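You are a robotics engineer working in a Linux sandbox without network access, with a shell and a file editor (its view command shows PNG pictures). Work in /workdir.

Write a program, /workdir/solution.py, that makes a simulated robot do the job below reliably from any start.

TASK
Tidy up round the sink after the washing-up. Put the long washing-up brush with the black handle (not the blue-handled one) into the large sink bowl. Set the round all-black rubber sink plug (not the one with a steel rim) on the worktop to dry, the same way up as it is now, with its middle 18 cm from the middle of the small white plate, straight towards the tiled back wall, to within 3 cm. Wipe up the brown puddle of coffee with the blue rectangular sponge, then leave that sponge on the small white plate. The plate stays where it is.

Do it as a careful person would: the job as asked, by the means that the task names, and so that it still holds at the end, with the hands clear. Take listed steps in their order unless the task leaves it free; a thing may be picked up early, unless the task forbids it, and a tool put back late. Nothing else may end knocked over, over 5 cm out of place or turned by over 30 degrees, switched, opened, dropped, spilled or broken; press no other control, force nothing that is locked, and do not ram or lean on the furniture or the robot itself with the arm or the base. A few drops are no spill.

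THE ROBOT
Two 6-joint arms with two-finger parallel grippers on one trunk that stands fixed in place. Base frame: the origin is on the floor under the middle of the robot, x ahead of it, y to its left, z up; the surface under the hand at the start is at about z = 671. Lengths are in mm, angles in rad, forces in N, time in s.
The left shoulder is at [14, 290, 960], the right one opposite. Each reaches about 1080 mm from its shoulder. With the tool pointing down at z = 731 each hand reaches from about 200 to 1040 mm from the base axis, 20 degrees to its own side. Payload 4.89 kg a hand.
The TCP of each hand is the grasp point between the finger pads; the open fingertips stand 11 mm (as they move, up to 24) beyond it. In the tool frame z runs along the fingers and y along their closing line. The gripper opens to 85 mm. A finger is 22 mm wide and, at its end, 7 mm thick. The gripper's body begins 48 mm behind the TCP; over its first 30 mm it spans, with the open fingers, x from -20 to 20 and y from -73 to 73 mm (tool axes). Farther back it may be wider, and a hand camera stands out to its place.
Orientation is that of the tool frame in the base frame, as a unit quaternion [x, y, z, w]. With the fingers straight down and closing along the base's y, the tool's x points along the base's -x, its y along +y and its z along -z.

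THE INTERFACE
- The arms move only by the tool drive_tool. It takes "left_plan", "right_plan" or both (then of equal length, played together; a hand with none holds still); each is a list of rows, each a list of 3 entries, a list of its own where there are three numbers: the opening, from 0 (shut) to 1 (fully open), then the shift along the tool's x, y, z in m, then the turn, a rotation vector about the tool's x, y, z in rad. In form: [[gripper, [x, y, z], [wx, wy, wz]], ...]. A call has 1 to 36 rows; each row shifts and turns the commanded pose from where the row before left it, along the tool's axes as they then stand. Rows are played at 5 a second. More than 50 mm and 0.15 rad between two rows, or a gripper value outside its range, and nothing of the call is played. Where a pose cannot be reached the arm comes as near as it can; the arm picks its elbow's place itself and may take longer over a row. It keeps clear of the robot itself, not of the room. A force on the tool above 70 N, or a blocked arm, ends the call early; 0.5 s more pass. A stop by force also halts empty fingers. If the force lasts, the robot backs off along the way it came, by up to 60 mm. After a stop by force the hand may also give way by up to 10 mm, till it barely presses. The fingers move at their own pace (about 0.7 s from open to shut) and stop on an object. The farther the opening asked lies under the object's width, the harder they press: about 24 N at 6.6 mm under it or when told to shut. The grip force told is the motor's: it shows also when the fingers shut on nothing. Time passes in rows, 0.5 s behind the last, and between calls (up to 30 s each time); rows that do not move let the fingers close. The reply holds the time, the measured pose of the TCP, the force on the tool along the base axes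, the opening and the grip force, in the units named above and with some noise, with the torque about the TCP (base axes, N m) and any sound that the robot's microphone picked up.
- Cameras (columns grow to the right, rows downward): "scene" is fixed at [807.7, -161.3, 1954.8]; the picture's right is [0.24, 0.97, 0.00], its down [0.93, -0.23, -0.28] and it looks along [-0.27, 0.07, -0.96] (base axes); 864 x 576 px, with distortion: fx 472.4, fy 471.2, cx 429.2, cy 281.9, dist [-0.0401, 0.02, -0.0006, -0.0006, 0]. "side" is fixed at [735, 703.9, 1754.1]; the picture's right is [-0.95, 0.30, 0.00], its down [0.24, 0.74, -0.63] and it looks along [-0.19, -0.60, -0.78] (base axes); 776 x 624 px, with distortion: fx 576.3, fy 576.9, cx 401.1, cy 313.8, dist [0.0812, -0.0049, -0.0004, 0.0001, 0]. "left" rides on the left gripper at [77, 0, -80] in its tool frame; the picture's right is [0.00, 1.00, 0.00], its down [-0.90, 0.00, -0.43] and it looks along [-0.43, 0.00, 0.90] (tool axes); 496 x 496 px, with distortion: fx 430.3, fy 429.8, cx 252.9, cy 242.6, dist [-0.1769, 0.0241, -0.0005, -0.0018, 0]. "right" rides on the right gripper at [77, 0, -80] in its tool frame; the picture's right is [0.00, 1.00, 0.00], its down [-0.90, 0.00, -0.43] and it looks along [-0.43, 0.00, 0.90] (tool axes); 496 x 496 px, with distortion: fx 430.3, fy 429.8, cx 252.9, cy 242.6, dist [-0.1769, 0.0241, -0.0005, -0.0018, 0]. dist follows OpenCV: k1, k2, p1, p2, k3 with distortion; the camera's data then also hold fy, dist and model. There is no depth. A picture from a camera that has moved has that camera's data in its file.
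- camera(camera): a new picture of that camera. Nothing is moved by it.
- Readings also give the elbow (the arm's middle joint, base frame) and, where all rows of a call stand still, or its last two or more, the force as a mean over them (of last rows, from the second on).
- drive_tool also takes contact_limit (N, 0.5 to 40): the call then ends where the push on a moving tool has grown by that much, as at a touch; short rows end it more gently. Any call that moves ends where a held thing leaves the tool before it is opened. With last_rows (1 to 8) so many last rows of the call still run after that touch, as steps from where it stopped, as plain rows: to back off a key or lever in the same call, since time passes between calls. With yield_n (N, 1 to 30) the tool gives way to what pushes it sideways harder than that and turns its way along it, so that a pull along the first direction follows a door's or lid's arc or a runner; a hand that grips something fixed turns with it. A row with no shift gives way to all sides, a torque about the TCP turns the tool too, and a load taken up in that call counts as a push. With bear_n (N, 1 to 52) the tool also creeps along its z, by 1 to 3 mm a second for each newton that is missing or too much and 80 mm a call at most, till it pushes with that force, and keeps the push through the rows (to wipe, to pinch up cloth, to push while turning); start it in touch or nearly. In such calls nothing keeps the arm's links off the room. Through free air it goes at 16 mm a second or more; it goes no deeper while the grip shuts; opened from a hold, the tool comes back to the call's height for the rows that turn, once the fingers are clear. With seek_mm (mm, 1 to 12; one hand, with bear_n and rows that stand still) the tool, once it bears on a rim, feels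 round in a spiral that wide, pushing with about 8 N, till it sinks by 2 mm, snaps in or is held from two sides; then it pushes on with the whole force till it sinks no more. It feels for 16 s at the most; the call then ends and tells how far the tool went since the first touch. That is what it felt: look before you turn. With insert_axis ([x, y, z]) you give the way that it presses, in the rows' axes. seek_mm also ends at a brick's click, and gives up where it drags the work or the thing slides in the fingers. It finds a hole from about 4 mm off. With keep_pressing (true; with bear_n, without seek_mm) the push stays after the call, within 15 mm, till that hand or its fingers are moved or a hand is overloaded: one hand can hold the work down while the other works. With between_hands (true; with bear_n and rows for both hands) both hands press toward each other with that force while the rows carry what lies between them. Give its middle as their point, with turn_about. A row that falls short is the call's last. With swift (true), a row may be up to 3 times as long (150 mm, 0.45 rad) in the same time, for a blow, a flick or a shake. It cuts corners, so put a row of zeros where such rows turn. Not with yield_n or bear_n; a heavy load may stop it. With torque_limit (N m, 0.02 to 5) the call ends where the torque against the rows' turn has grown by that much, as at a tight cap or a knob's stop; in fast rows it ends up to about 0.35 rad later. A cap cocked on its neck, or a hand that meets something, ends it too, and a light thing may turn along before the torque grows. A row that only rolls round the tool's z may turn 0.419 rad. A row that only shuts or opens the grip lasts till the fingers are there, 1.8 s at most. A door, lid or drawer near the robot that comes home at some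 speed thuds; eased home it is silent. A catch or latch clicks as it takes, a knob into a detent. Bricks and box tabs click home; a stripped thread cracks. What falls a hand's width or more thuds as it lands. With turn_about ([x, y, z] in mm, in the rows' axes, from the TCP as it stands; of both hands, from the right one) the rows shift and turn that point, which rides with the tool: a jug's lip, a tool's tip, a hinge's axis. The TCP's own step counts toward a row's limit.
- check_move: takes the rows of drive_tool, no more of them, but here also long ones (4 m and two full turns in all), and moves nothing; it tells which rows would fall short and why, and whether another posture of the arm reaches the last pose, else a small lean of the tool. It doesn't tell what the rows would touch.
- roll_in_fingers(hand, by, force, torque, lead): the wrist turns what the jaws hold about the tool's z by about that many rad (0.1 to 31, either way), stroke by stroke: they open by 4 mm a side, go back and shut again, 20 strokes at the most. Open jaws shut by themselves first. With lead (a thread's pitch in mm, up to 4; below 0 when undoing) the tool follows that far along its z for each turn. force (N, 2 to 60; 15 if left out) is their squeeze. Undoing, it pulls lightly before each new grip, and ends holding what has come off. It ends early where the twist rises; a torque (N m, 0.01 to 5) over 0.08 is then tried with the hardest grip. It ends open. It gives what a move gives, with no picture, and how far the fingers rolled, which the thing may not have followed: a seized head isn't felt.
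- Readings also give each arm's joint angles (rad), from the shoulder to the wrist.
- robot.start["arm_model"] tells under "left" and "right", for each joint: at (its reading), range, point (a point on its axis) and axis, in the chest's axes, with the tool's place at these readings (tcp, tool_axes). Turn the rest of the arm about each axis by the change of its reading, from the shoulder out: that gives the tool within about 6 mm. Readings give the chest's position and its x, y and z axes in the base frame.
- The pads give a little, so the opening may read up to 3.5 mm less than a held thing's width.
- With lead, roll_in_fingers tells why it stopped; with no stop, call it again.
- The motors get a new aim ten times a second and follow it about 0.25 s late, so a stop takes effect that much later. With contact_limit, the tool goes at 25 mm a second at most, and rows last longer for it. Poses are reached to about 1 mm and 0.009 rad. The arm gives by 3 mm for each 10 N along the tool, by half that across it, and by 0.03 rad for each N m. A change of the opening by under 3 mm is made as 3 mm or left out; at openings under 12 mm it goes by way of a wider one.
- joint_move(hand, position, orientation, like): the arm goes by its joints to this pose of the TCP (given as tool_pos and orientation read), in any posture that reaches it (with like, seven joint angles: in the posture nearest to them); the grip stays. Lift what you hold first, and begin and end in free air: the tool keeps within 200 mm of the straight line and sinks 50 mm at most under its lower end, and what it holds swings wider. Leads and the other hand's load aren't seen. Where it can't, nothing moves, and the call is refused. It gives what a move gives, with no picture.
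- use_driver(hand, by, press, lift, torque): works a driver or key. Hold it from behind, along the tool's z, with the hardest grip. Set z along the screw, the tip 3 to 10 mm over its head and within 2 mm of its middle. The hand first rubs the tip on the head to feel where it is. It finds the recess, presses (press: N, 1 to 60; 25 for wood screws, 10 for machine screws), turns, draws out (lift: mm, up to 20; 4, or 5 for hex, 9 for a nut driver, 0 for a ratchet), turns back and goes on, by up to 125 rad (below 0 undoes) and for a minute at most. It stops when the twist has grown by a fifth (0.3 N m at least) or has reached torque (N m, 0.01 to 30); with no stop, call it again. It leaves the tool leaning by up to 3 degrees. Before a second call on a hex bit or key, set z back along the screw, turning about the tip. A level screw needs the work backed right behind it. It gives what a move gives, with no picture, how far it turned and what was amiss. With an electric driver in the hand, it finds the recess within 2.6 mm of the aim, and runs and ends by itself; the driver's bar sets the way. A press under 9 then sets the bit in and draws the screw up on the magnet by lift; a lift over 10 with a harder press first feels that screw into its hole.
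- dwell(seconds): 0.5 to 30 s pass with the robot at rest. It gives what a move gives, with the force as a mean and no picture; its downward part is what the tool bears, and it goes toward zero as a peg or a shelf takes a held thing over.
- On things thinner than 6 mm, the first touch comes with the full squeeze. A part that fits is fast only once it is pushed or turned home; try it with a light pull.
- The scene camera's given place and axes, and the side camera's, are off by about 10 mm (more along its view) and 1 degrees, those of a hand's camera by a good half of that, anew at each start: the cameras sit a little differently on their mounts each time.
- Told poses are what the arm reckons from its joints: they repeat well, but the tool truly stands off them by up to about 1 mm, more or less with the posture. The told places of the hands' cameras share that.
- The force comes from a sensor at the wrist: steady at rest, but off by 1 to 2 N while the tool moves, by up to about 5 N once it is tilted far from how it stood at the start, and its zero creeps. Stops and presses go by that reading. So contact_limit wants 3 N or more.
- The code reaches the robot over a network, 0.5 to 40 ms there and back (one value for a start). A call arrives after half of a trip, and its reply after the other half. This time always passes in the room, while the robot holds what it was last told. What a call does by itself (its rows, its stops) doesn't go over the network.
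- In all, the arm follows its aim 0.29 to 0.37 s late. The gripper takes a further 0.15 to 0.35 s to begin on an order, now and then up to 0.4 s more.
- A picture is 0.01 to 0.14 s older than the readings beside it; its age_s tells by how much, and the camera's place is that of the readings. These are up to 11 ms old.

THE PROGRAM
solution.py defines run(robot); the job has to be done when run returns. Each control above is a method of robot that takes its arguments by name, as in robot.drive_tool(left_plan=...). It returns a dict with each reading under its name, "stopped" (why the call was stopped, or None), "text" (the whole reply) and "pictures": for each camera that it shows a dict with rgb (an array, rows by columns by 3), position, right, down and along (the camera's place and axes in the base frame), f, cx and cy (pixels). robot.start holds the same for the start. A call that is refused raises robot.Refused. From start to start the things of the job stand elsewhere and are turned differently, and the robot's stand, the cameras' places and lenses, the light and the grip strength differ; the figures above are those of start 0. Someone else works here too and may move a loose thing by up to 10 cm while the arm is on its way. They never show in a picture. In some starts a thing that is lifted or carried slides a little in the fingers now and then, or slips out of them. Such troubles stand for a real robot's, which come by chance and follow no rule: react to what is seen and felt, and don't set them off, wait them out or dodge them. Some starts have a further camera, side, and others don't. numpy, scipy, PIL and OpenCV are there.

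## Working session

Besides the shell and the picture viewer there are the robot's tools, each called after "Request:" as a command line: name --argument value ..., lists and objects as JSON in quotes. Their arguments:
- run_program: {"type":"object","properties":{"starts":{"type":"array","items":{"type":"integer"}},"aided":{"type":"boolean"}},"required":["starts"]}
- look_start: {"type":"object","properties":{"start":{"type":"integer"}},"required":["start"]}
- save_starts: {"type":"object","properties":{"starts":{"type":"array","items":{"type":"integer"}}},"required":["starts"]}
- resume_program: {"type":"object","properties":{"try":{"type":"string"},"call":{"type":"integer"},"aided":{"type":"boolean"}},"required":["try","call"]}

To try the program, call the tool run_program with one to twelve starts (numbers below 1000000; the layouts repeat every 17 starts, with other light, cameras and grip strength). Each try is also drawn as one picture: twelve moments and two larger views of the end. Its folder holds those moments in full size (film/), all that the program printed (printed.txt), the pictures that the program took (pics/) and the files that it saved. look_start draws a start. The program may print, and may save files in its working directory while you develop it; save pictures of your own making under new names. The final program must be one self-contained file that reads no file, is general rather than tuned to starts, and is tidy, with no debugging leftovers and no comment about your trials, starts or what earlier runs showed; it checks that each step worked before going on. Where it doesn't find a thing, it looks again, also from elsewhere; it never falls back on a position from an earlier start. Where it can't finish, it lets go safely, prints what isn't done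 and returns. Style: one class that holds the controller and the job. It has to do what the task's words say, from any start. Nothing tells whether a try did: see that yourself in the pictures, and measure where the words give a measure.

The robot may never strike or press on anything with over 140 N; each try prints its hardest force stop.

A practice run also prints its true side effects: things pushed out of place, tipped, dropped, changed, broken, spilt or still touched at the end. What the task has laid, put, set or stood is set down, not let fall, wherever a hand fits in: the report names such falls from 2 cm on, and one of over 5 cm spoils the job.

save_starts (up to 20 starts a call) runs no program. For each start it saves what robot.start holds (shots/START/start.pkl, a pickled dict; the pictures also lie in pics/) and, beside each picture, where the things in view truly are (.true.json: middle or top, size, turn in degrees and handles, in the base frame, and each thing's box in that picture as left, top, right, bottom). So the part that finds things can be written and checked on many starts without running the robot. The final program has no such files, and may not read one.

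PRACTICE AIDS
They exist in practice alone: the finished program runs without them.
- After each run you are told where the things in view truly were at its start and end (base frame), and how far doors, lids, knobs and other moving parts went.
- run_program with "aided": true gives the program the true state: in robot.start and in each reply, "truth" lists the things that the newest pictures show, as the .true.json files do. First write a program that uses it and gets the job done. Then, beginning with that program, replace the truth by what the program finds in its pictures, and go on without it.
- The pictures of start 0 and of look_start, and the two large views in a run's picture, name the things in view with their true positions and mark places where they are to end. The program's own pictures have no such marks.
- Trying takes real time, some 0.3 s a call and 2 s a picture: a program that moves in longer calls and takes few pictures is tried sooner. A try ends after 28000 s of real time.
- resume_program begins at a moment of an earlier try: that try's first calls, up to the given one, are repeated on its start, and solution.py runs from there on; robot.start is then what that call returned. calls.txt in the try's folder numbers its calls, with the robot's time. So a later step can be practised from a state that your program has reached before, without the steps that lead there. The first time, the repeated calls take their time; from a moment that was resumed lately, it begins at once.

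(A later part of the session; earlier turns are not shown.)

```bash
cd /workdir; cat src/a_head.py src/b_image.py src/c1_room.py
```

```text
"""Tidy up round the sink: brush into the large bowl, plug behind the plate, coffee wiped up.

Lengths are in mm and angles in rad. Loose things are found with the hand cameras; the fitted
furniture is modelled relative to the large bowl, which is found in the pictures as well.
"""
import itertools
import math

import cv2
import numpy as np
from scipy.optimize import least_squares
from scipy.spatial.transform import Rotation

UP = np.array([0.0, 0.0, 1.0])
HANDS = ("right", "left")
JOINTS = [0, 1, 3, 4, 5, 6]
FULL_OPENING = 85.0
FINGERTIP = 23.0                      # how far nearly shut fingers stand beyond the TCP
HAND_CAMERA = np.array([77.0, 0.0, -80.0])
MARGIN = 15.0                         # least gap that a planned motion keeps

# Furniture: x runs towards the back wall and y to the left, from the middle of the large bowl.
WORKTOP = 910.0
BOWL_RIM = WORKTOP - 36
BOWL_FLOOR = WORKTOP - 242
BOWL_HALF = np.array([232.0, 219.0])
BOWL_CORNERS = (123.0, 167.0)         # radii at the front and at the back
FRONT_EDGE, BACK_WALL, LEFT_END = -326.0, 316.0, 915.0
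SILL = ((266, -3000, WORKTOP + 198), (900, 530, WORKTOP + 258))
WINDOW_FRAME = ((287, -3000, WORKTOP + 115), (900, 630, 3000))
TAP = [(220, -227, WORKTOP), (220, -227, WORKTOP + 380), (190, -227, WORKTOP + 450),
       (124, -227, WORKTOP + 478), (58, -227, WORKTOP + 450), (28, -227, WORKTOP + 380),
       (10, -227, WORKTOP + 282)]
TALL_THINGS = [((183, 279), 22, 137), ((229, 835), 58, 230)]   # axis, radius, height
FIRST_LOOK = {"brush": (240, 70), "plug": (240, -40), "plate": (-170, 640),
              "sponge": (-170, 370), "coffee": (-130, 370)}

PLUG_RADIUS, PLUG_HEIGHT = 42.5, 28.0
PLUG_TO_PLATE = 180.0
PLATE_RADIUS, PLATE_HEIGHT, PLATE_FLOOR = 99.0, 20.0, 6.0
SPONGE_SIZE = (88.0, 63.0, 26.0)
SPONGE_GRIP = 27.0                    # height of the TCP over the sponge's foot
BRUSH_GRIP = 58.0                     # from the handle to the balance point on the shaft
BOWL_LEANS = (0.0, 0.2, -0.2, 0.4, -0.4, 0.6, -0.6)


def other_than(hand):
    return HANDS[1 - HANDS.index(hand)]


def unit(vector):
    vector = np.asarray(vector, float)
    return vector / np.linalg.norm(vector, axis=-1, keepdims=True)


def heading(angle):
    return np.array([math.cos(angle), math.sin(angle), 0.0])


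def bearing(vector):
    return math.atan2(vector[1], vector[0])


def wrap(angle):
    return (angle + math.pi) % (2 * math.pi) - math.pi


def turn(angle):
    return Rotation.from_rotvec(UP * angle).as_matrix()


def at_height(point, z):
    return np.array([point[0], point[1], z], float)


def leaning(towards, lean):
    """The direction of fingers that point down, leaning towards a bearing."""
    return heading(towards) * math.sin(lean) - UP * math.cos(lean)


def tool_frame(yaw, pointing=-UP):
    """Tool axes (columns) with the fingers along `pointing` and the camera facing `yaw`."""
    axis = np.cross(-UP, pointing)
    tilt = Rotation.from_quat([*axis, 1 - pointing[2]]).as_matrix()
    return tilt @ turn(yaw) @ np.diag([-1.0, 1.0, -1.0])


def yaw_of(frame):
    spin = tool_frame(0.0, frame[:, 2]).T @ frame[:, 0]
    return math.atan2(-spin[1], spin[0])


def support(point):
    """The level of what a thing at this point lies on."""
    return BOWL_FLOOR if point[2] < BOWL_RIM else WORKTOP


def bowl_distance(points):
    """Signed distance from the large bowl's rim (furniture axes); negative inside."""
    points = np.asarray(points, float)[..., :2]
    radius = np.where(points[..., 0] > 0, BOWL_CORNERS[1], BOWL_CORNERS[0])
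    excess = np.abs(points) - BOWL_HALF + radius[..., None]
    return np.linalg.norm(np.maximum(excess, 0), axis=-1) + np.minimum(excess.max(-1), 0) - radius


def box_distance(points, low, high):
    excess = np.maximum(np.array(low) - points, points - np.array(high))
    return np.linalg.norm(np.maximum(excess, 0), axis=1) + np.minimum(excess.max(1), 0)


def post_distance(points, axis, radius, top):
    side = np.linalg.norm(points[:, :2] - np.asarray(axis)[:2], axis=1) - radius
    above = points[:, 2] - top
    return np.where((side > 0) & (above > 0), np.hypot(side, above), np.maximum(side, above))


def line_distance(points, start, end):
    start, step = np.asarray(start, float), np.subtract(end, start)
    share = np.clip((points - start) @ step / (step @ step), 0, 1)
    return np.linalg.norm(points - start - share[:, None] * step, axis=1)


# ---------------------------------------------------------------------------- camera geometry

def camera_axes(picture):
    return np.array([picture["right"], picture["down"], picture["along"]], float)


def lens(picture):
    matrix = np.array([[picture["f"], 0, picture["cx"]],
                       [0, picture.get("fy", picture["f"]), picture["cy"]], [0, 0, 1.0]])
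    return matrix, np.array(picture.get("dist", np.zeros(5)), float)


def remounted(picture, mount):
    """The picture with its camera shifted and turned, in the camera's own axes, by `mount`."""
    axes = camera_axes(picture)
    right, down, along = Rotation.from_rotvec(mount[3:]).as_matrix() @ axes
    return dict(picture, position=picture["position"] + mount[:3] @ axes,
                right=right, down=down, along=along)


def project(picture, points):
    """Pixels of base-frame points; points out of the lens's field land far outside the picture."""
    seen = (np.asarray(points, float) - picture["position"]) @ camera_axes(picture).T
    matrix, (k1, k2, p1, p2, k3) = lens(picture)
    depth = np.maximum(seen[..., 2], 1e-3)
    x, y = seen[..., 0] / depth, seen[..., 1] / depth
    r2 = x * x + y * y
    gain = 1 + r2 * (k1 + r2 * (k2 + r2 * k3))
    u = x * gain + 2 * p1 * x * y + p2 * (r2 + 2 * x * x)
    v = y * gain + p1 * (r2 + 2 * y * y) + 2 * p2 * x * y
    pixels = np.stack([u, v], -1) * matrix.diagonal()[:2] + matrix[:2, 2]
    return np.where((r2 < 1.8)[..., None], pixels, -1e4)


def onto_level(picture, points, z):
    """Where the lines of sight through `points` meet the level z."""
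    rays = np.asarray(points, float) - picture["position"]
    return picture["position"] + rays * ((z - picture["position"][2]) / rays[..., 2:])


def sample(picture, points):
    """Colours seen at a grid of base-frame points, and which of them are in view."""
    pixels = project(picture, points).astype(np.float32)
    colours = cv2.remap(picture["rgb"].astype(np.float32), pixels, None, cv2.INTER_LINEAR,
                        borderMode=cv2.BORDER_REPLICATE)
    free = picture.get("free", np.ones(picture["rgb"].shape[:2], np.uint8))
    return colours, cv2.remap(free, pixels, None, cv2.INTER_NEAREST) > 0


def level_grid(centre, reach, step, z):
    """A level square of points; rows run along x and columns along y."""
    offsets = np.arange(-reach, reach + step / 2, step)
    return np.stack(np.broadcast_arrays(centre[0] + offsets[:, None], centre[1] + offsets, z), -1)


def blur(image, sigma):
    return cv2.GaussianBlur(np.asarray(image, np.float32), (0, 0), sigma)


def shrink(mask, size):
    return cv2.erode(mask.astype(np.uint8), np.ones((size, size), np.uint8)) > 0


def log_grey(colours):
    return np.log(colours.mean(-1) + 12)


def finger_mask(picture, opening, mount=np.zeros(6)):
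    """1 where the hand's own fingers leave a hand camera's view free."""
    free = np.ones(picture["rgb"].shape[:2], np.uint8)
    half = opening / 2 - 2
    tip = 13 + (FINGERTIP - 10) * math.sqrt(max(0.0, 1 - (opening / FULL_OPENING) ** 2))
    pad = itertools.product((-13, 13), (half, half + 13), (tip, -18))
    links = itertools.product((-20, 20), (half, 75), (tip - 43, -50))
    camera = remounted({"position": HAND_CAMERA, "right": (0, 1, 0), "down": (-0.902, 0, -0.431),
                        "along": (-0.431, 0, 0.902)}, mount)
    for part in (np.array(list(pad)), np.array(list(links))):
        for side in (1, -1):
            seen = (part * (1, side, 1) - camera["position"]) @ camera_axes(camera).T
            plane = seen[:, :2] / seen[:, 2:]
            plane /= 1 + 0.12 * np.minimum((plane ** 2).sum(1, keepdims=True), 1)
            pixels = plane * picture["f"] + (picture["cx"], picture["cy"])
            cv2.fillConvexPoly(free, cv2.convexHull(pixels.astype(np.int32)), 0)
    return cv2.erode(free, np.ones((31, 31), np.uint8))


# ---------------------------------------------------------------------------- seeing the room

def fit_mount(pictures, centre):
    """How a hand camera sits on its mount, from the stone's grain as several pictures show it
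    round `centre`. None if the grain can't be matched."""
    grid = level_grid(centre, 170, 1.0, WORKTOP)
    maps = []
    for picture in pictures:
        colours, seen = sample(picture, grid)
        grey = log_grey(colours)
        maps.append((blur(grey, 1.0) - blur(grey, 6.0), shrink(seen, 9)))
    pairs = []
    for (i, (first, first_seen)), (j, (second, second_seen)) in itertools.combinations(enumerate(maps), 2):
        points = []
        for row, column in itertools.product(range(40, 301, 20), repeat=2):
            patch = np.s_[row - 15:row + 16, column - 15:column + 16]
            window = np.s_[row - 40:row + 41, column - 40:column + 41]
            if not (first_seen[patch].all() and second_seen[patch].all()):
                continue
            match = cv2.matchTemplate(second[window], first[patch], cv2.TM_CCOEFF_NORMED)
            peak, score = best_cell(match)
            if score > 0.6:
                points.append([grid[row, column], grid[row, column] + np.r_[peak - 25, 0]])
        if len(points) >= 8:
            pairs.append((i, j, np.array(points)))
    if len(pairs) < 3:
        return None

    def mismatch(guess):
        landed = []
        for i, j, points in pairs:
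            ends = []
            for picture, target in ((pictures[i], points[:, 0]), (pictures[j], points[:, 1])):
                moved = remounted(picture, guess[:6])
                rays = (target - picture["position"]) @ camera_axes(picture).T @ camera_axes(moved)
                ends.append(onto_level(moved, moved["position"] + rays, WORKTOP + guess[6]))
            landed.append((ends[0] - ends[1])[:, :2].ravel())
        return np.concatenate(landed + [guess * (0.1, 0.1, 0.1, 50, 50, 50, 0.1)])

    guess = np.zeros(7)
    for loss, scale in (("soft_l1", 1.0), ("cauchy", 0.5)):
        fit = least_squares(mismatch, guess, loss=loss, f_scale=scale, x_scale=[1] * 3 + [0.003] * 3 + [1])
        guess = fit.x
    return guess[:6] if np.median(np.abs(fit.fun)) < 0.8 else None


def best_cell(scores):
    """Row and column of the highest score, to a fraction of a cell, and that score."""
    cell = np.array(np.unravel_index(np.argmax(scores), scores.shape))
    peak = cell.astype(float)
    for axis, step in enumerate(np.eye(2, dtype=int)):
        if 0 < cell[axis] < scores.shape[axis] - 1:
            before, here, after = (scores[tuple(cell + k * step)] for k in (-1, 0, 1))
            peak[axis] += 0.5 * (before - after) / min(before - 2 * here + after, -1e-9)
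    return peak, float(scores[tuple(cell)])


def bowl_scores(picture, centre, reach, step, angle=0.0):
    """For each place round `centre`, how well the bowl's bright rim and dark wall fit there."""
    size = 260 // step * step
    colours, seen = sample(picture, level_grid(centre, reach + size, step, BOWL_RIM))
    slope = np.dstack(np.gradient(blur(log_grey(colours), 1.0), step))
    slope *= (shrink(seen, 5) / (np.linalg.norm(slope, axis=2) + 0.02))[..., None]
    distance = bowl_distance(level_grid((0, 0), size, step, 0) @ turn(angle))
    weight = np.exp(-0.5 * (distance / step) ** 2)
    outward = np.dstack(np.gradient(distance, step)) * (weight / weight.sum())[..., None]
    return cv2.matchTemplate(slope.astype(np.float32), outward.astype(np.float32), cv2.TM_CCORR)


def rough_bowl(pictures):
    """The large bowl's middle to a few cm, by the vote of cameras that aren't yet calibrated."""
    centre, reach, step = np.array([630.0, -250.0]), 300, 5
    votes = 0.0
    for picture in pictures:
        scores = np.maximum(bowl_scores(picture, centre, reach, step), 0) ** 2
        votes = votes + blur(cv2.dilate(scores, np.ones((5, 5))), 2.0)
    peak, score = best_cell(votes)
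    return at_height(centre - reach + peak * step, 0) if score > 0.04 else None


def fine_bowl(pictures, near):
    """The large bowl's middle and the bearing of the back wall, from calibrated pictures."""
    reach, step = 60, 2
    angles = np.radians(np.arange(-6, 6.1, 1.0))
    fits = [best_cell(sum(bowl_scores(picture, near, reach, step, angle) for picture in pictures))
            for angle in angles]
    index, score = best_cell(np.array([[fit[1] for fit in fits]]))
    if score < 0.2 * len(pictures):
        return None
    peak = fits[round(index[1])][0]
    return at_height(near[:2] - reach + peak * step, 0), float(np.interp(index[1], range(len(angles)), angles))
```

```bash
cd /workdir; cat src/c2_things.py src/d_motion.py
```

```text
# ---------------------------------------------------------------------------- seeing the things
# A thing is made of convex parts, each with a measure of colour that is higher inside it than
# beside it. Its pose is (x, y, z, yaw, pitch): of the middle of its foot, or of the brush's neck.

def lightness(colours):
    return colours.mean(-1) / 100


def darkness(colours):
    return -lightness(colours)


def blueness(colours):
    return np.log((colours[..., 2] + 10) / (colours[..., 0] + 10))


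def lathe(*profile):
    """Points of an upright round body, from (radius, height) pairs."""
    angles = np.linspace(0, 2 * math.pi, 48, endpoint=False)
    return np.array([radius * heading(angle) + height * UP for radius, height in profile for angle in angles])


def rounded_block(length, width, height, radius):
    corners = lathe((radius, radius / 2), (radius, height - radius / 2), (radius / 2, height))
    return corners + np.sign(corners + 1e-6) * (length / 2 - radius, width / 2 - radius, 0)


def shade(inside, beside, percentile):
    return np.percentile(lightness(inside), percentile) / (np.median(lightness(beside)) + 0.01)


def tint(inside, beside):
    return np.percentile(blueness(inside), 25) - np.median(blueness(beside))


HANDLE = lathe((5, -103), (8, -99), (10.7, -84), (13, -64), (13.4, -49), (13, -6), (9, 0))[:, ::-1]
SHAFT = lathe((6, 0), (6, 85))[:, ::-1]
PLUG = lathe((36, 0), (PLUG_RADIUS, 18), (PLUG_RADIUS, PLUG_HEIGHT))
PLATE = lathe((60, 0), (PLATE_RADIUS, PLATE_HEIGHT))
SPONGE = rounded_block(*SPONGE_SIZE, 5)

# rest: height of the pose over the support; slack: how far height, yaw and pitch may stray in a
# fit; fit: least share of each part's outline on edges; colour: a test of the colours inside and
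# beside the first part.
THINGS = {
    "brush": {"parts": [(HANDLE, darkness), (SHAFT, lightness)], "rest": 22, "slack": (4, 0.3, 0.1),
              "yaws": np.arange(48) * math.pi / 24, "fit": (0.55, 0.3),
              "colour": lambda *bands: shade(*bands, 25) < 0.35 and tint(*bands) < 0.25},
    "plug": {"parts": [(PLUG, darkness)], "rest": 0, "slack": (0, 0, 0), "yaws": [0.0], "fit": 0.42,
             "colour": lambda *bands: shade(*bands, 25) < 0.19 and shade(*bands, 85) < 0.85},
    "plate": {"parts": [(PLATE, lightness)], "rest": 0, "slack": (0, 0, 0), "yaws": [0.0], "fit": 0.62,
              "colour": lambda *bands: shade(*bands, 25) > 1.0},
    "sponge": {"parts": [(SPONGE, blueness)], "rest": 0, "slack": (3, 0.3, 0),
               "yaws": np.arange(12) * math.pi / 12, "fit": 0.68,
               "colour": lambda *bands: tint(*bands) > 0.15},
}


def placed(points, pose):
    return pose[:3] + points @ Rotation.from_euler("ZY", (pose[3], -pose[4])).as_matrix().T


def outline(picture, body, pose, count=80):
    """Evenly spaced points of a body's outline in a picture, and their outward normals there."""
    pixels = project(picture, placed(body, pose))
    ahead = np.flatnonzero(pixels[:, 0] > -1e4)
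    if len(ahead) < 24:
        return np.zeros((0, 3)), np.zeros((0, 2))
    hull = ahead[cv2.convexHull(pixels[ahead].astype(np.float32), returnPoints=False)[:, 0]]
    hull = np.r_[hull, hull[0]]
    steps = np.diff(pixels[hull], axis=0)
    lengths = np.linalg.norm(steps, axis=1)
    marks = np.interp((np.arange(count) + 0.5) / count * lengths.sum(), np.r_[0, lengths.cumsum()],
                      range(len(hull)))
    index = marks.astype(int)
    share = (marks - index)[:, None]
    return (body[hull[index]] * (1 - share) + body[hull[index + 1]] * share,
            unit(steps[index]) @ np.array([[0, -1], [1, 0]]))


def nearest_edges(picture, measure, pixels, normals, reach):
    """How far along each normal the measure falls most steeply, and where that could be seen."""
    offsets = np.arange(-reach, reach + 0.25, 0.5)
    lines = (pixels[:, None] + offsets[:, None] * normals[:, None]).astype(np.float32)
    fall = -np.gradient(cv2.remap(measure, lines, None, cv2.INTER_LINEAR), axis=1)
    seen = cv2.remap(picture["free"], lines, None, cv2.INTER_NEAREST).all(1)
    return offsets[np.argmax(fall * (1 - 0.4 * (offsets / reach) ** 2), axis=1)], seen


def fit_outline(pictures, parts, guess, slack):
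    """The pose near `guess` that fits a thing's outline to the edges in the pictures; `slack`
    tells how far each value may stray. Also, for each part, the share of its outline in view
    and the share of that which lies on an edge."""
    guess, slack = np.asarray(guess, float), np.asarray(slack, float)
    views = [(picture, part, body, blur(measure(picture["rgb"].astype(np.float32)), 1.2))
             for picture in pictures for part, (body, measure) in enumerate(parts)]
    pose, strayed = guess, np.zeros(5)
    for reach, tolerance in ((14, 4), (10, 2.5), (6, 1.5), (4, 0.8), (7, None)):
        matches = []
        for picture, part, body, image in views:
            points, normals = outline(picture, body, pose)
            if len(points):
                scale = picture["f"] / np.linalg.norm(pose[:3] - picture["position"])
                pixels = project(picture, placed(points, pose))
                offsets, seen = nearest_edges(picture, image, pixels, normals, max(reach * scale, 4))
                edges = pixels + offsets[:, None] * normals
                matches.append((picture, part, points[seen], normals[seen] / scale, edges[seen]))

        def misses(trial):
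            return [((project(picture, placed(points, trial)) - edges) * normals).sum(1)
                    for picture, _, points, normals, edges in matches]

        if not matches:
            return pose, np.zeros(len(parts)), np.zeros(len(parts))
        if tolerance:
            strayed = least_squares(lambda stray: np.concatenate(misses(guess + stray * slack) + [stray]),
                                    strayed, bounds=(-3, 3), loss="cauchy", f_scale=tolerance, max_nfev=15).x
            pose = guess + strayed * slack
    in_view, on_edge = np.zeros(len(parts)), np.zeros(len(parts))
    for match, miss in zip(matches, misses(pose)):
        in_view[match[1]] += len(miss)
        on_edge[match[1]] += (np.abs(miss) < 1.8).sum()
    return pose, in_view / (80 * len(pictures)), on_edge / np.maximum(in_view, 1)


def likely_places(picture, parts, level, yaws, allowed, count=3):
    """Poses at a level where a thing's plan fits the edges in a picture best."""
    step, reach, size = 4, 400, 112
    centre = onto_level(picture, picture["position"] + picture["along"], level)
    colours, seen = sample(picture, level_grid(centre, reach + size, step, level))
    slopes = []
    for _, measure in parts:
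        slope = np.dstack(np.gradient(blur(measure(colours), 1.0), step))
        slopes.append(slope * (shrink(seen, 5) / (np.linalg.norm(slope, axis=2) + 0.01))[..., None])
    scores = []
    for yaw in yaws:
        score = 0.0
        for (body, _), slope in zip(parts, slopes):
            plan = np.zeros((2 * size // step + 1,) * 2, np.float32)
            corners = ((body @ turn(yaw).T)[:, 1::-1] + size) / step * 16
            cv2.fillConvexPoly(plan, cv2.convexHull(corners.astype(np.int32)), 1.0, shift=4)
            edge = np.dstack(np.gradient(blur(plan, 0.8)))
            edge /= np.linalg.norm(edge, axis=2).sum()
            score = score + cv2.matchTemplate(slope.astype(np.float32), edge, cv2.TM_CCORR)
        scores.append(score / len(parts))
    grid = level_grid(centre, reach, step, level)
    best = np.where(allowed(grid), np.max(scores, axis=0), 0)
    places = []
    while len(places) < count and best.max() > 0.2:
        cell = np.unravel_index(np.argmax(best), best.shape)
        places.append((grid[cell], yaws[np.argmax([score[cell] for score in scores])]))
        best[np.linalg.norm(grid - grid[cell], axis=2) < 30] = 0
    return places


def inside_and_beside(picture, body, pose):
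    """Colours seen just inside a body's outline and just outside it."""
    points, normals = outline(picture, body, pose)
    if not len(points):
        return points, points
    pixels = project(picture, placed(points, pose))
    scale = picture["f"] / np.linalg.norm(pose[:3] - picture["position"])
    bands = []
    for offsets in (np.arange(-12, -2), np.arange(4, 14)):
        lines = (pixels[:, None] + scale * offsets[:, None] * normals[:, None]).astype(np.float32)
        seen = cv2.remap(picture["free"], lines, None, cv2.INTER_NEAREST) > 0
        bands.append(cv2.remap(picture["rgb"], lines, None, cv2.INTER_LINEAR)[seen].astype(float))
    return bands


def recognise(pictures, name, guess, least_in_view=0.6):
    """A thing's pose near `guess` and how well it fits there, or None if it isn't there."""
    thing, found = THINGS[name], []
    slack = np.r_[20, 20, thing["slack"]] + 1e-4
    shifts = [(0, 0, 0), (4, 4, 0), (4, -4, 0), (-4, 4, 0), (-4, -4, 0)]
    if len(pictures) > 1:
        slack[[2, 4]] = 15, 0.2
        shifts += [(0, 0, 15), (0, 0, -12)]
    elif guess[2] < BOWL_RIM:
        slack[2] = max(slack[2], 3)
    for shift in shifts:
        pose, in_view, on_edge = fit_outline(pictures, thing["parts"], guess + np.r_[shift, 0, 0], slack)
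        bands = inside_and_beside(pictures[-1], thing["parts"][0][0], pose)
        if in_view[0] < least_in_view or min(map(len, bands)) < 20 or not thing["colour"](*bands):
            if not any(shift):
                return None
        elif np.all(on_edge >= thing["fit"]):
            found.append((pose, float(in_view @ on_edge)))
    return best_fit(found)


def best_fit(fits):
    return max(filter(None, fits), key=lambda fit: fit[1], default=None)


def shows_dome(picture, plug):
    """Whether a plug shows its glossy domed underside instead of the even floor of its cup."""
    grid = level_grid(plug, 14, 1.5, plug[2] + 16)
    grey = blur(log_grey(sample(picture, grid)[0]), 1.5)
    return np.ptp(np.percentile(grey, (5, 95))) > 0.6


def brown_patches(picture, grid, allowed):
    """Where a grid on the worktop is redder than the stone, and where it is in view."""
    colours, seen = sample(picture, grid)
    colours = blur(colours, 1.0)
    seen &= allowed
    if not seen.any():
        return seen, seen
    redness = np.log((colours[..., 0] + 25) / (colours[..., 1] + 25))
    return seen & (redness - np.median(redness[seen]) > 0.11) & (colours[..., 0] > 40), seen


class SinkTidier:
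    """The controller of both arms and the job."""

    def __init__(self, robot):
        self.robot = robot
        self.reading = robot.start
        self.models = {hand: self.arm_model(hand) for hand in HANDS}
        self.opening = {hand: min(self.width(hand), FULL_OPENING) for hand in HANDS}
        self.load = dict.fromkeys(HANDS)           # balls round what a hand holds, in tool axes
        self.mount = {hand: np.zeros(6) for hand in HANDS}
        self.bowl, self.wall_bearing = None, 0.0
        self.last_picture = None
        self.seen = {}                             # where each thing was last seen or let go
        self.brush_laid = False                    # set down by hand, not fallen
        self.puddle = None                         # the points that the coffee covered

    # ------------------------------------------------------------------------ state

    def pose(self, hand):
        return (np.array(self.reading[hand + "_tool_pos"], float),
                Rotation.from_quat(self.reading[hand + "_orientation"]).as_matrix())

    def joints(self, hand):
        return np.array(self.reading[hand + "_joint angles"], float)[JOINTS]

    def width(self, hand):
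        return float(self.reading[hand + "_gripper_width"])

    def place(self, x, y, z=WORKTOP):
        """A point of the furniture in the base frame."""
        return at_height(self.bowl + turn(self.wall_bearing) @ (x, y, 0), z)

    def local(self, points):
        """Base-frame points in the furniture's axes."""
        return (np.asarray(points, float) - self.bowl) @ turn(self.wall_bearing)

    def in_bowl(self, points, inset=0.0):
        return bowl_distance(self.local(points)) < -inset

    def on_worktop(self, points, inset=0.0):
        local = self.local(points)
        return ((bowl_distance(local) > inset)
                & (local[..., 0] > FRONT_EDGE + inset) & (local[..., 0] < BACK_WALL - inset)
                & (local[..., 1] > -BOWL_HALF[1]) & (local[..., 1] < LEFT_END - inset))

    def open_worktop(self, points):
        """The worktop without the strip along the wall, where things stand."""
        return self.on_worktop(points, 3) & (self.local(points)[..., 0] < BACK_WALL - 140)

    # ------------------------------------------------------------------------ kinematics

    def arm_model(self, hand):
        told = self.robot.start["arm_model"][hand]
        origin = np.array(self.robot.start["chest position"], float)
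        chest = np.array(self.robot.start["chest axes"], float)
        return {"at": np.array(told["at"])[JOINTS], "range": np.array(told["range"])[JOINTS],
                "points": origin + np.array(told["point"])[JOINTS] @ chest,
                "axes": unit(np.array(told["axis"])[JOINTS] @ chest),
                "tcp": origin + np.array(told["tcp"]) @ chest,
                "frame": Rotation.from_matrix((np.array(told["tool_axes"]) @ chest).T).as_matrix()}

    def forward(self, hand, joints):
        """The tool's pose, and each joint's point and axis."""
        model = self.models[hand]
        turns = Rotation.from_rotvec(model["axes"] * (joints - model["at"])[:, None]).as_matrix()
        rotation, shift, points, axes = np.eye(3), np.zeros(3), [], []
        for point, axis, joint_turn in zip(model["points"], model["axes"], turns):
            points.append(rotation @ point + shift)
            axes.append(rotation @ axis)
            rotation = rotation @ joint_turn
            shift = points[-1] - rotation @ point
        return (rotation @ model["tcp"] + shift, rotation @ model["frame"],
                np.array(points), np.array(axes))

    def inverse(self, hand, position, frame, joints):
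        """Joint angles near `joints` that give a pose well inside the arm's range, or None."""
        low, high = self.models[hand]["range"].T + np.array([[0.2], [-0.2]])
        for _ in range(25):
            tcp, now, points, axes = self.forward(hand, joints)
            error = np.r_[(position - tcp) / 300, Rotation.from_matrix(frame @ now.T).as_rotvec()]
            if np.linalg.norm(error) < 2e-3:
                return joints if abs(math.sin(joints[4])) > 0.35 else None
            jacobian = np.r_[np.cross(axes, tcp - points).T / 300, axes.T]
            step = jacobian.T @ np.linalg.solve(jacobian @ jacobian.T + 1e-3 * np.eye(6), error)
            joints = np.clip(joints + step * min(1, 0.5 / np.abs(step).max()), low, high)
        return None

    def balls(self, hand, joints, opening):
        """Balls (x, y, z, radius) that enclose the arm from the elbow on."""
        tcp, frame, (_, _, elbow, wrist1, wrist2, wrist3), _ = self.forward(hand, joints)
        pointing = frame[:, 2]
        links = [(elbow, wrist1, 12), (wrist1 - 25 * unit(wrist2 - wrist1), wrist2, 5),
                 (wrist2 - 25 * unit(wrist3 - wrist2), wrist3, 5),
                 (wrist3 - 25 * pointing, tcp - 105 * pointing, 6)]
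        arm = np.vstack([np.linspace(start, end, count) for start, end, count in links])
        tool = [(85, 0, -95, 30)]
        for side in (1, -1):                       # the fingers may come closer than the margin
            tool += [(0, side * (opening / 4 + 32), -62, 20), (0, side * (opening / 2 + 14), -25, 8),
                     (0, side * (opening / 2 + 4), 5, -5)]
        tool = np.array(tool, float)
        if self.load[hand] is not None:
            tool = np.vstack([tool, self.load[hand]])
        return np.vstack([np.c_[arm, np.full(len(arm), 45.0)],
                          np.c_[tcp + tool[:, :3] @ frame.T, tool[:, 3]]])

    def gap(self, hand, joints, opening):
        """Least distance from the arm to the furniture, tall things and the other arm."""
        balls = self.balls(hand, joints, opening)
        points = self.local(balls[:, :3])
        above = points[:, 2] - WORKTOP
        inside = -bowl_distance(points) - 4 + 0.06 * np.minimum(above, 0)
        slab = np.where((inside > 0) & (above > 0), np.hypot(inside, above),
                        np.maximum(inside, above))
        distances = [slab, points[:, 2] - BOWL_FLOOR, BACK_WALL - points[:, 0],
                     box_distance(points, *SILL), box_distance(points, *WINDOW_FRAME)]
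        distances += [line_distance(points, a, b) - 25 for a, b in zip(TAP, TAP[1:])]
        distances += [post_distance(points, axis, radius + 5, WORKTOP + height)
                      for axis, radius, height in TALL_THINGS]
        if "plate" in self.seen:
            distances.append(post_distance(balls[:, :3], self.seen["plate"], PLATE_RADIUS,
                                           WORKTOP + PLATE_FLOOR))
        other = other_than(hand)
        others = self.balls(other, self.joints(other), self.opening[other])
        distances.append((np.linalg.norm(balls[:, None, :3] - others[:, :3], axis=2)
                          - others[:, 3]).min(1) - 30)
        return float((np.min(distances, axis=0) - balls[:, 3]).min())

    def reach_bearing(self, hand, position):
        return bearing(position - self.models[hand]["points"][0])

    def room(self, hand, poses, opening):
        """Least gap over a series of poses; -inf where one is out of reach or winds up the wrist."""
        model = self.models[hand]
        joints, least = model["at"].copy(), math.inf
        pan = self.reach_bearing(hand, poses[0][0]) - self.reach_bearing(hand, model["tcp"])
        joints[0] += pan * model["axes"][0, 2]
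        for position, frame in poses:
            joints = self.inverse(hand, position, frame, joints)
            if joints is None or abs(wrap(yaw_of(frame) - self.reach_bearing(hand, position))) > 2.8:
                return -math.inf
            least = min(least, self.gap(hand, joints, opening))
        return least

    def choose(self, hand, options, opening, wanted=30.0):
        """Of several series of poses, in order of preference, the first with room to spare,
        else the roomiest that keeps the margin, else None."""
        best, best_room = None, MARGIN
        for poses in options:
            room = self.room(hand, poses, opening)
            if room >= wanted:
                return poses
            if room > best_room + 1:
                best, best_room = poses, room
        return best

    # ------------------------------------------------------------------------ motion

    def line(self, hand, start, end, step):
        """Poses along a straight line, turning the way that keeps the wrist in its range."""
        yaws = []
        for position, frame in (start, end):
            ahead = self.reach_bearing(hand, position)
            yaws.append(ahead + wrap(yaw_of(frame) - ahead))
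        swing = abs(yaws[1] - yaws[0]) + np.linalg.norm(end[1][:, 2] - start[1][:, 2])
        count = max(1, math.ceil(max(np.linalg.norm(end[0] - start[0]) / step, swing / 0.12)))
        return [(start[0] + share * (end[0] - start[0]),
                 tool_frame(yaws[0] + share * (yaws[1] - yaws[0]),
                            unit(start[1][:, 2] + share * (end[1][:, 2] - start[1][:, 2]))))
                for share in np.arange(1, count + 1) / count]

    def play(self, hand, poses, **options):
        """Drive through poses; gives the reason of a stop, or None."""
        for first in range(0, len(poses), 36):
            position, frame = self.pose(hand)
            rows = []
            for next_position, next_frame in poses[first:first + 36]:
                rows.append([self.opening[hand] / FULL_OPENING,
                             (frame.T @ (next_position - position) / 1000).tolist(),
                             Rotation.from_matrix(frame.T @ next_frame).as_rotvec().tolist()])
                position, frame = next_position, next_frame
            self.reading = self.robot.drive_tool(**{hand + "_plan": rows}, **options)
            if self.reading["stopped"]:
                return self.reading["stopped"]
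        return None

    def slide(self, hand, position, frame=None, step=25.0, **options):
        """A short straight move whose room has been checked by the caller."""
        start = self.pose(hand)
        end = (np.asarray(position, float), start[1] if frame is None else frame)
        return self.play(hand, self.line(hand, start, end, step), **options)

    def settle(self, hand, position, frame):
        """Take out what is left between the hand and a pose it should stand at."""
        if np.linalg.norm(self.pose(hand)[0] - position) > 1.2:
            self.slide(hand, position, frame)

    def route(self, hand, position, frame):
        """A free way to a pose: straight if there is one, else over a point in between."""
        start, end = self.pose(hand), (position, frame)
        middle = (start[0] + position) / 2
        top = max(start[0][2], position[2])
        front = at_height(self.place(-190, self.local(middle)[1]), max(top, WORKTOP + 150))
        detours = [[], [(at_height(start[0], top + 30), start[1]), (at_height(position, top + 30), frame)],
                   [((middle + front) / 2, start[1])], [((middle + front) / 2, frame)],
                   [(front, frame)], [(front, start[1])], [(middle + 120 * UP, frame)],
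                   [(at_height(self.place(-190, self.local(start[0])[1]), front[2]), start[1]),
                    (at_height(self.place(-190, self.local(position)[1]), front[2]), frame)]]
        detours += [[(start[0] + 60 * heading(k * math.pi / 4) + rise * UP, start[1])]
                    for rise in (0, -20) for k in range(8)]
        joints, opening = self.joints(hand), self.opening[hand]
        wanted = min(2 * MARGIN, self.gap(hand, joints, opening) - 2, self.room(hand, [end], opening) - 2)
        best, best_room = None, min(wanted, MARGIN / 2) - 1
        for detour in detours:
            stops = [start] + detour + [end]
            poses = [pose for a, b in zip(stops, stops[1:]) for pose in self.line(hand, a, b, 40.0)]
            room = self.room(hand, poses, opening)
            if room >= wanted and room > -math.inf:
                return poses
            if room > best_room:
                best, best_room = poses, room
        return best

    def travel(self, hand, position, frame):
        """Go to a pose through free air; False if the hand didn't get there."""
        poses = self.route(hand, position, frame)
        if poses is None or self.play(hand, poses + poses[-1:]):
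            return False
        return np.linalg.norm(self.pose(hand)[0] - position) < 8

    def set_jaws(self, hand, opening):
        if abs(opening - self.opening[hand]) > 1:
            self.opening[hand] = opening
            row = [opening / FULL_OPENING, [0, 0, 0], [0, 0, 0]]
            self.reading = self.robot.drive_tool(**{hand + "_plan": [row]})

    def park(self, hand):
        """Draw an empty hand back, high and near its own shoulder."""
        spot = (390.0, -300.0, WORKTOP + 300) if hand == "right" else (350.0, 430.0, WORKTOP + 330)
        if self.load[hand] is None and np.linalg.norm(self.pose(hand)[0] - spot) > 20:
            self.travel(hand, np.array(spot), tool_frame(0.0))
```

```bash
cd /workdir; cat src/e_look.py
```

```text
    # ------------------------------------------------------------------------ looking

    def shoot(self, hand):
        picture = dict(self.robot.camera(camera=hand)["pictures"][hand])
        picture["free"] = finger_mask(picture, self.width(hand), self.mount[hand])
        self.last_picture = remounted(picture, self.mount[hand])
        return self.last_picture

    def look(self, hand, target, distance, yaw, lean=0.0):
        """A picture of a place from about this distance and yaw, or None if there is no way."""
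        ahead = self.reach_bearing(hand, target)
        self.set_jaws(hand, FULL_OPENING)
        sight = unit((-0.3, 0, 1))
        options = []
        for farther, swing, more in itertools.product((1, 1.25, 0.8), (0, 0.5, -0.5), (0, 0.2, 0.4, 0.6)):
            frame = tool_frame(yaw + swing, leaning(ahead, lean + more))
            options.append([(target - frame @ (HAND_CAMERA + farther * distance * sight), frame)])
        if self.room(hand, options[0], FULL_OPENING) < 2 * MARGIN:
            self.park(other_than(hand))
        view = self.choose(hand, options, FULL_OPENING)
        if view is None or not self.travel(hand, *view[0]):
            return None
        return self.shoot(hand)

    def nearer_hand(self, point):
        return "left" if self.local(point)[1] > BOWL_HALF[1] else "right"

    def detect(self, picture, name):
        """The pose of a thing that lies on the worktop or in the large bowl, or None."""
        thing, fits = THINGS[name], []
        floors = {WORKTOP: lambda grid: self.on_worktop(grid, -50 if name == "brush" else -10)}
        if name != "plate":
            floors[BOWL_FLOOR] = lambda grid: self.in_bowl(grid, 20)
        for floor, allowed in floors.items():
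            for point, yaw in likely_places(picture, thing["parts"], floor + 22, thing["yaws"], allowed):
                guess = np.r_[at_height(point, floor + thing["rest"]), yaw, 0]
                fits.append(recognise([picture], name, guess, 0.85 if name == "brush" else 0.6))
        fit = best_fit(fits)
        return None if fit is None else fit[0]

    def detect_puddle(self, picture):
        """Points of the largest solid brown patch on the open worktop, if all of it is in view."""
        centre = onto_level(picture, picture["position"] + picture["along"], WORKTOP)
        grid = level_grid(centre, 360, 2.0, WORKTOP)
        brown, seen = brown_patches(picture, grid, self.open_worktop(grid))
        square = np.ones((7, 7), np.uint8)
        solid = cv2.morphologyEx(cv2.morphologyEx(brown.astype(np.uint8), cv2.MORPH_CLOSE, square[:3, :3]),
                                 cv2.MORPH_OPEN, square)
        count, labels, sizes, _ = cv2.connectedComponentsWithStats(solid)
        if count < 2 or sizes[1:, 4].max() < 250:
            return None
        patch = labels == 1 + np.argmax(sizes[1:, 4])
        around = cv2.dilate(patch.astype(np.uint8), square, iterations=2) > 0
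        return None if (around & ~seen & self.open_worktop(grid)).any() else grid[around & brown]

    def find(self, name):
        """Look for a thing where it was last seen, then all over the work area, from several sides."""
        zones = [self.place(x, y) for x, y in ((240, 40), (-160, 370), (-160, 700), (130, 420),
                                               (110, 700), (-240, 0))]
        zones.append(self.place(0, 0, BOWL_FLOOR))
        near = self.seen.get(name, self.place(*FIRST_LOOK[name]))
        zones.sort(key=lambda zone: np.linalg.norm(zone - near))
        views = [(near, 400 if near[2] > BOWL_RIM else 480, 0.0)]
        views += [(zone, 480, swing) for swing in (0.0, 1.2, -1.2) for zone in zones]
        for target, distance, swing in views:
            hand = self.nearer_hand(target)
            if self.load[hand] is not None:
                hand = other_than(hand)
            picture = self.look(hand, target, distance, self.wall_bearing + swing)
            if picture is not None:
                found = self.detect_puddle(picture) if name == "coffee" else self.detect(picture, name)
                if found is not None:
                    self.seen[name] = np.atleast_2d(found).mean(0)[:3]
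                    return found
        raise RuntimeError(f"the {name} is nowhere to be seen")

    def is_at(self, hand, name, pose):
        """Whether a close look shows a thing still lying where it was measured."""
        picture = self.shoot(hand)
        fit = recognise([picture], name, pose, 0.25)
        return fit is not None and np.linalg.norm(onto_level(picture, fit[0][:3], pose[2]) - pose[:3]) < 7

    def calibrate(self, hand):
        """Learn how a hand's camera sits on its mount, from views of the bare worktop."""
        side = 1 if hand == "left" else -1
        for x, y in ((20, 400), (-60, 360), (60, 450)):
            centre = self.place(x, y)
            ahead = self.reach_bearing(hand, centre)
            views = ((270, 0.0, 0.45), (250, -1.2 * side, 0.0), (360, 0.0, 0.0), (250, 1.2 * side, 0.3))
            pictures = [self.look(hand, centre, distance, ahead + swing, lean)
                        for distance, swing, lean in views]
            mount = fit_mount([picture for picture in pictures if picture is not None], centre)
            if mount is not None:
                self.mount[hand] = mount
                return
        raise RuntimeError(f"the {hand} hand's camera could not be calibrated")

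    def survey(self):
        """Find the furniture and calibrate both hand cameras."""
        pictures = {name: dict(picture) for name, picture in self.robot.start["pictures"].items()}
        for _ in range(3):
            for hand in HANDS:
                pictures[hand]["free"] = finger_mask(pictures[hand], self.width(hand))
            self.bowl = rough_bowl(pictures.values())
            if self.bowl is not None:
                break
            for hand in HANDS:
                self.slide(hand, self.pose(hand)[0] + (-40, 0, 30), contact_limit=10)
            pictures = {name: dict(self.robot.camera(camera=name)["pictures"][name]) for name in pictures}
        else:
            raise RuntimeError("the sink is nowhere to be seen")
        for hand in reversed(HANDS):
            self.calibrate(hand)
            if hand == "left":
                self.park(hand)
        pictures = []
        for yaw in (0.0, 1.5, -1.2):
            picture = self.look("right", self.place(0, 30, BOWL_RIM), 460, yaw)
            pictures += [] if picture is None else [picture]
            fit = fine_bowl(pictures, self.bowl) if len(pictures) > 1 else None
            if fit is not None:
                self.bowl, self.wall_bearing = fit
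                return
        raise RuntimeError("the rim of the large bowl could not be made out")
```

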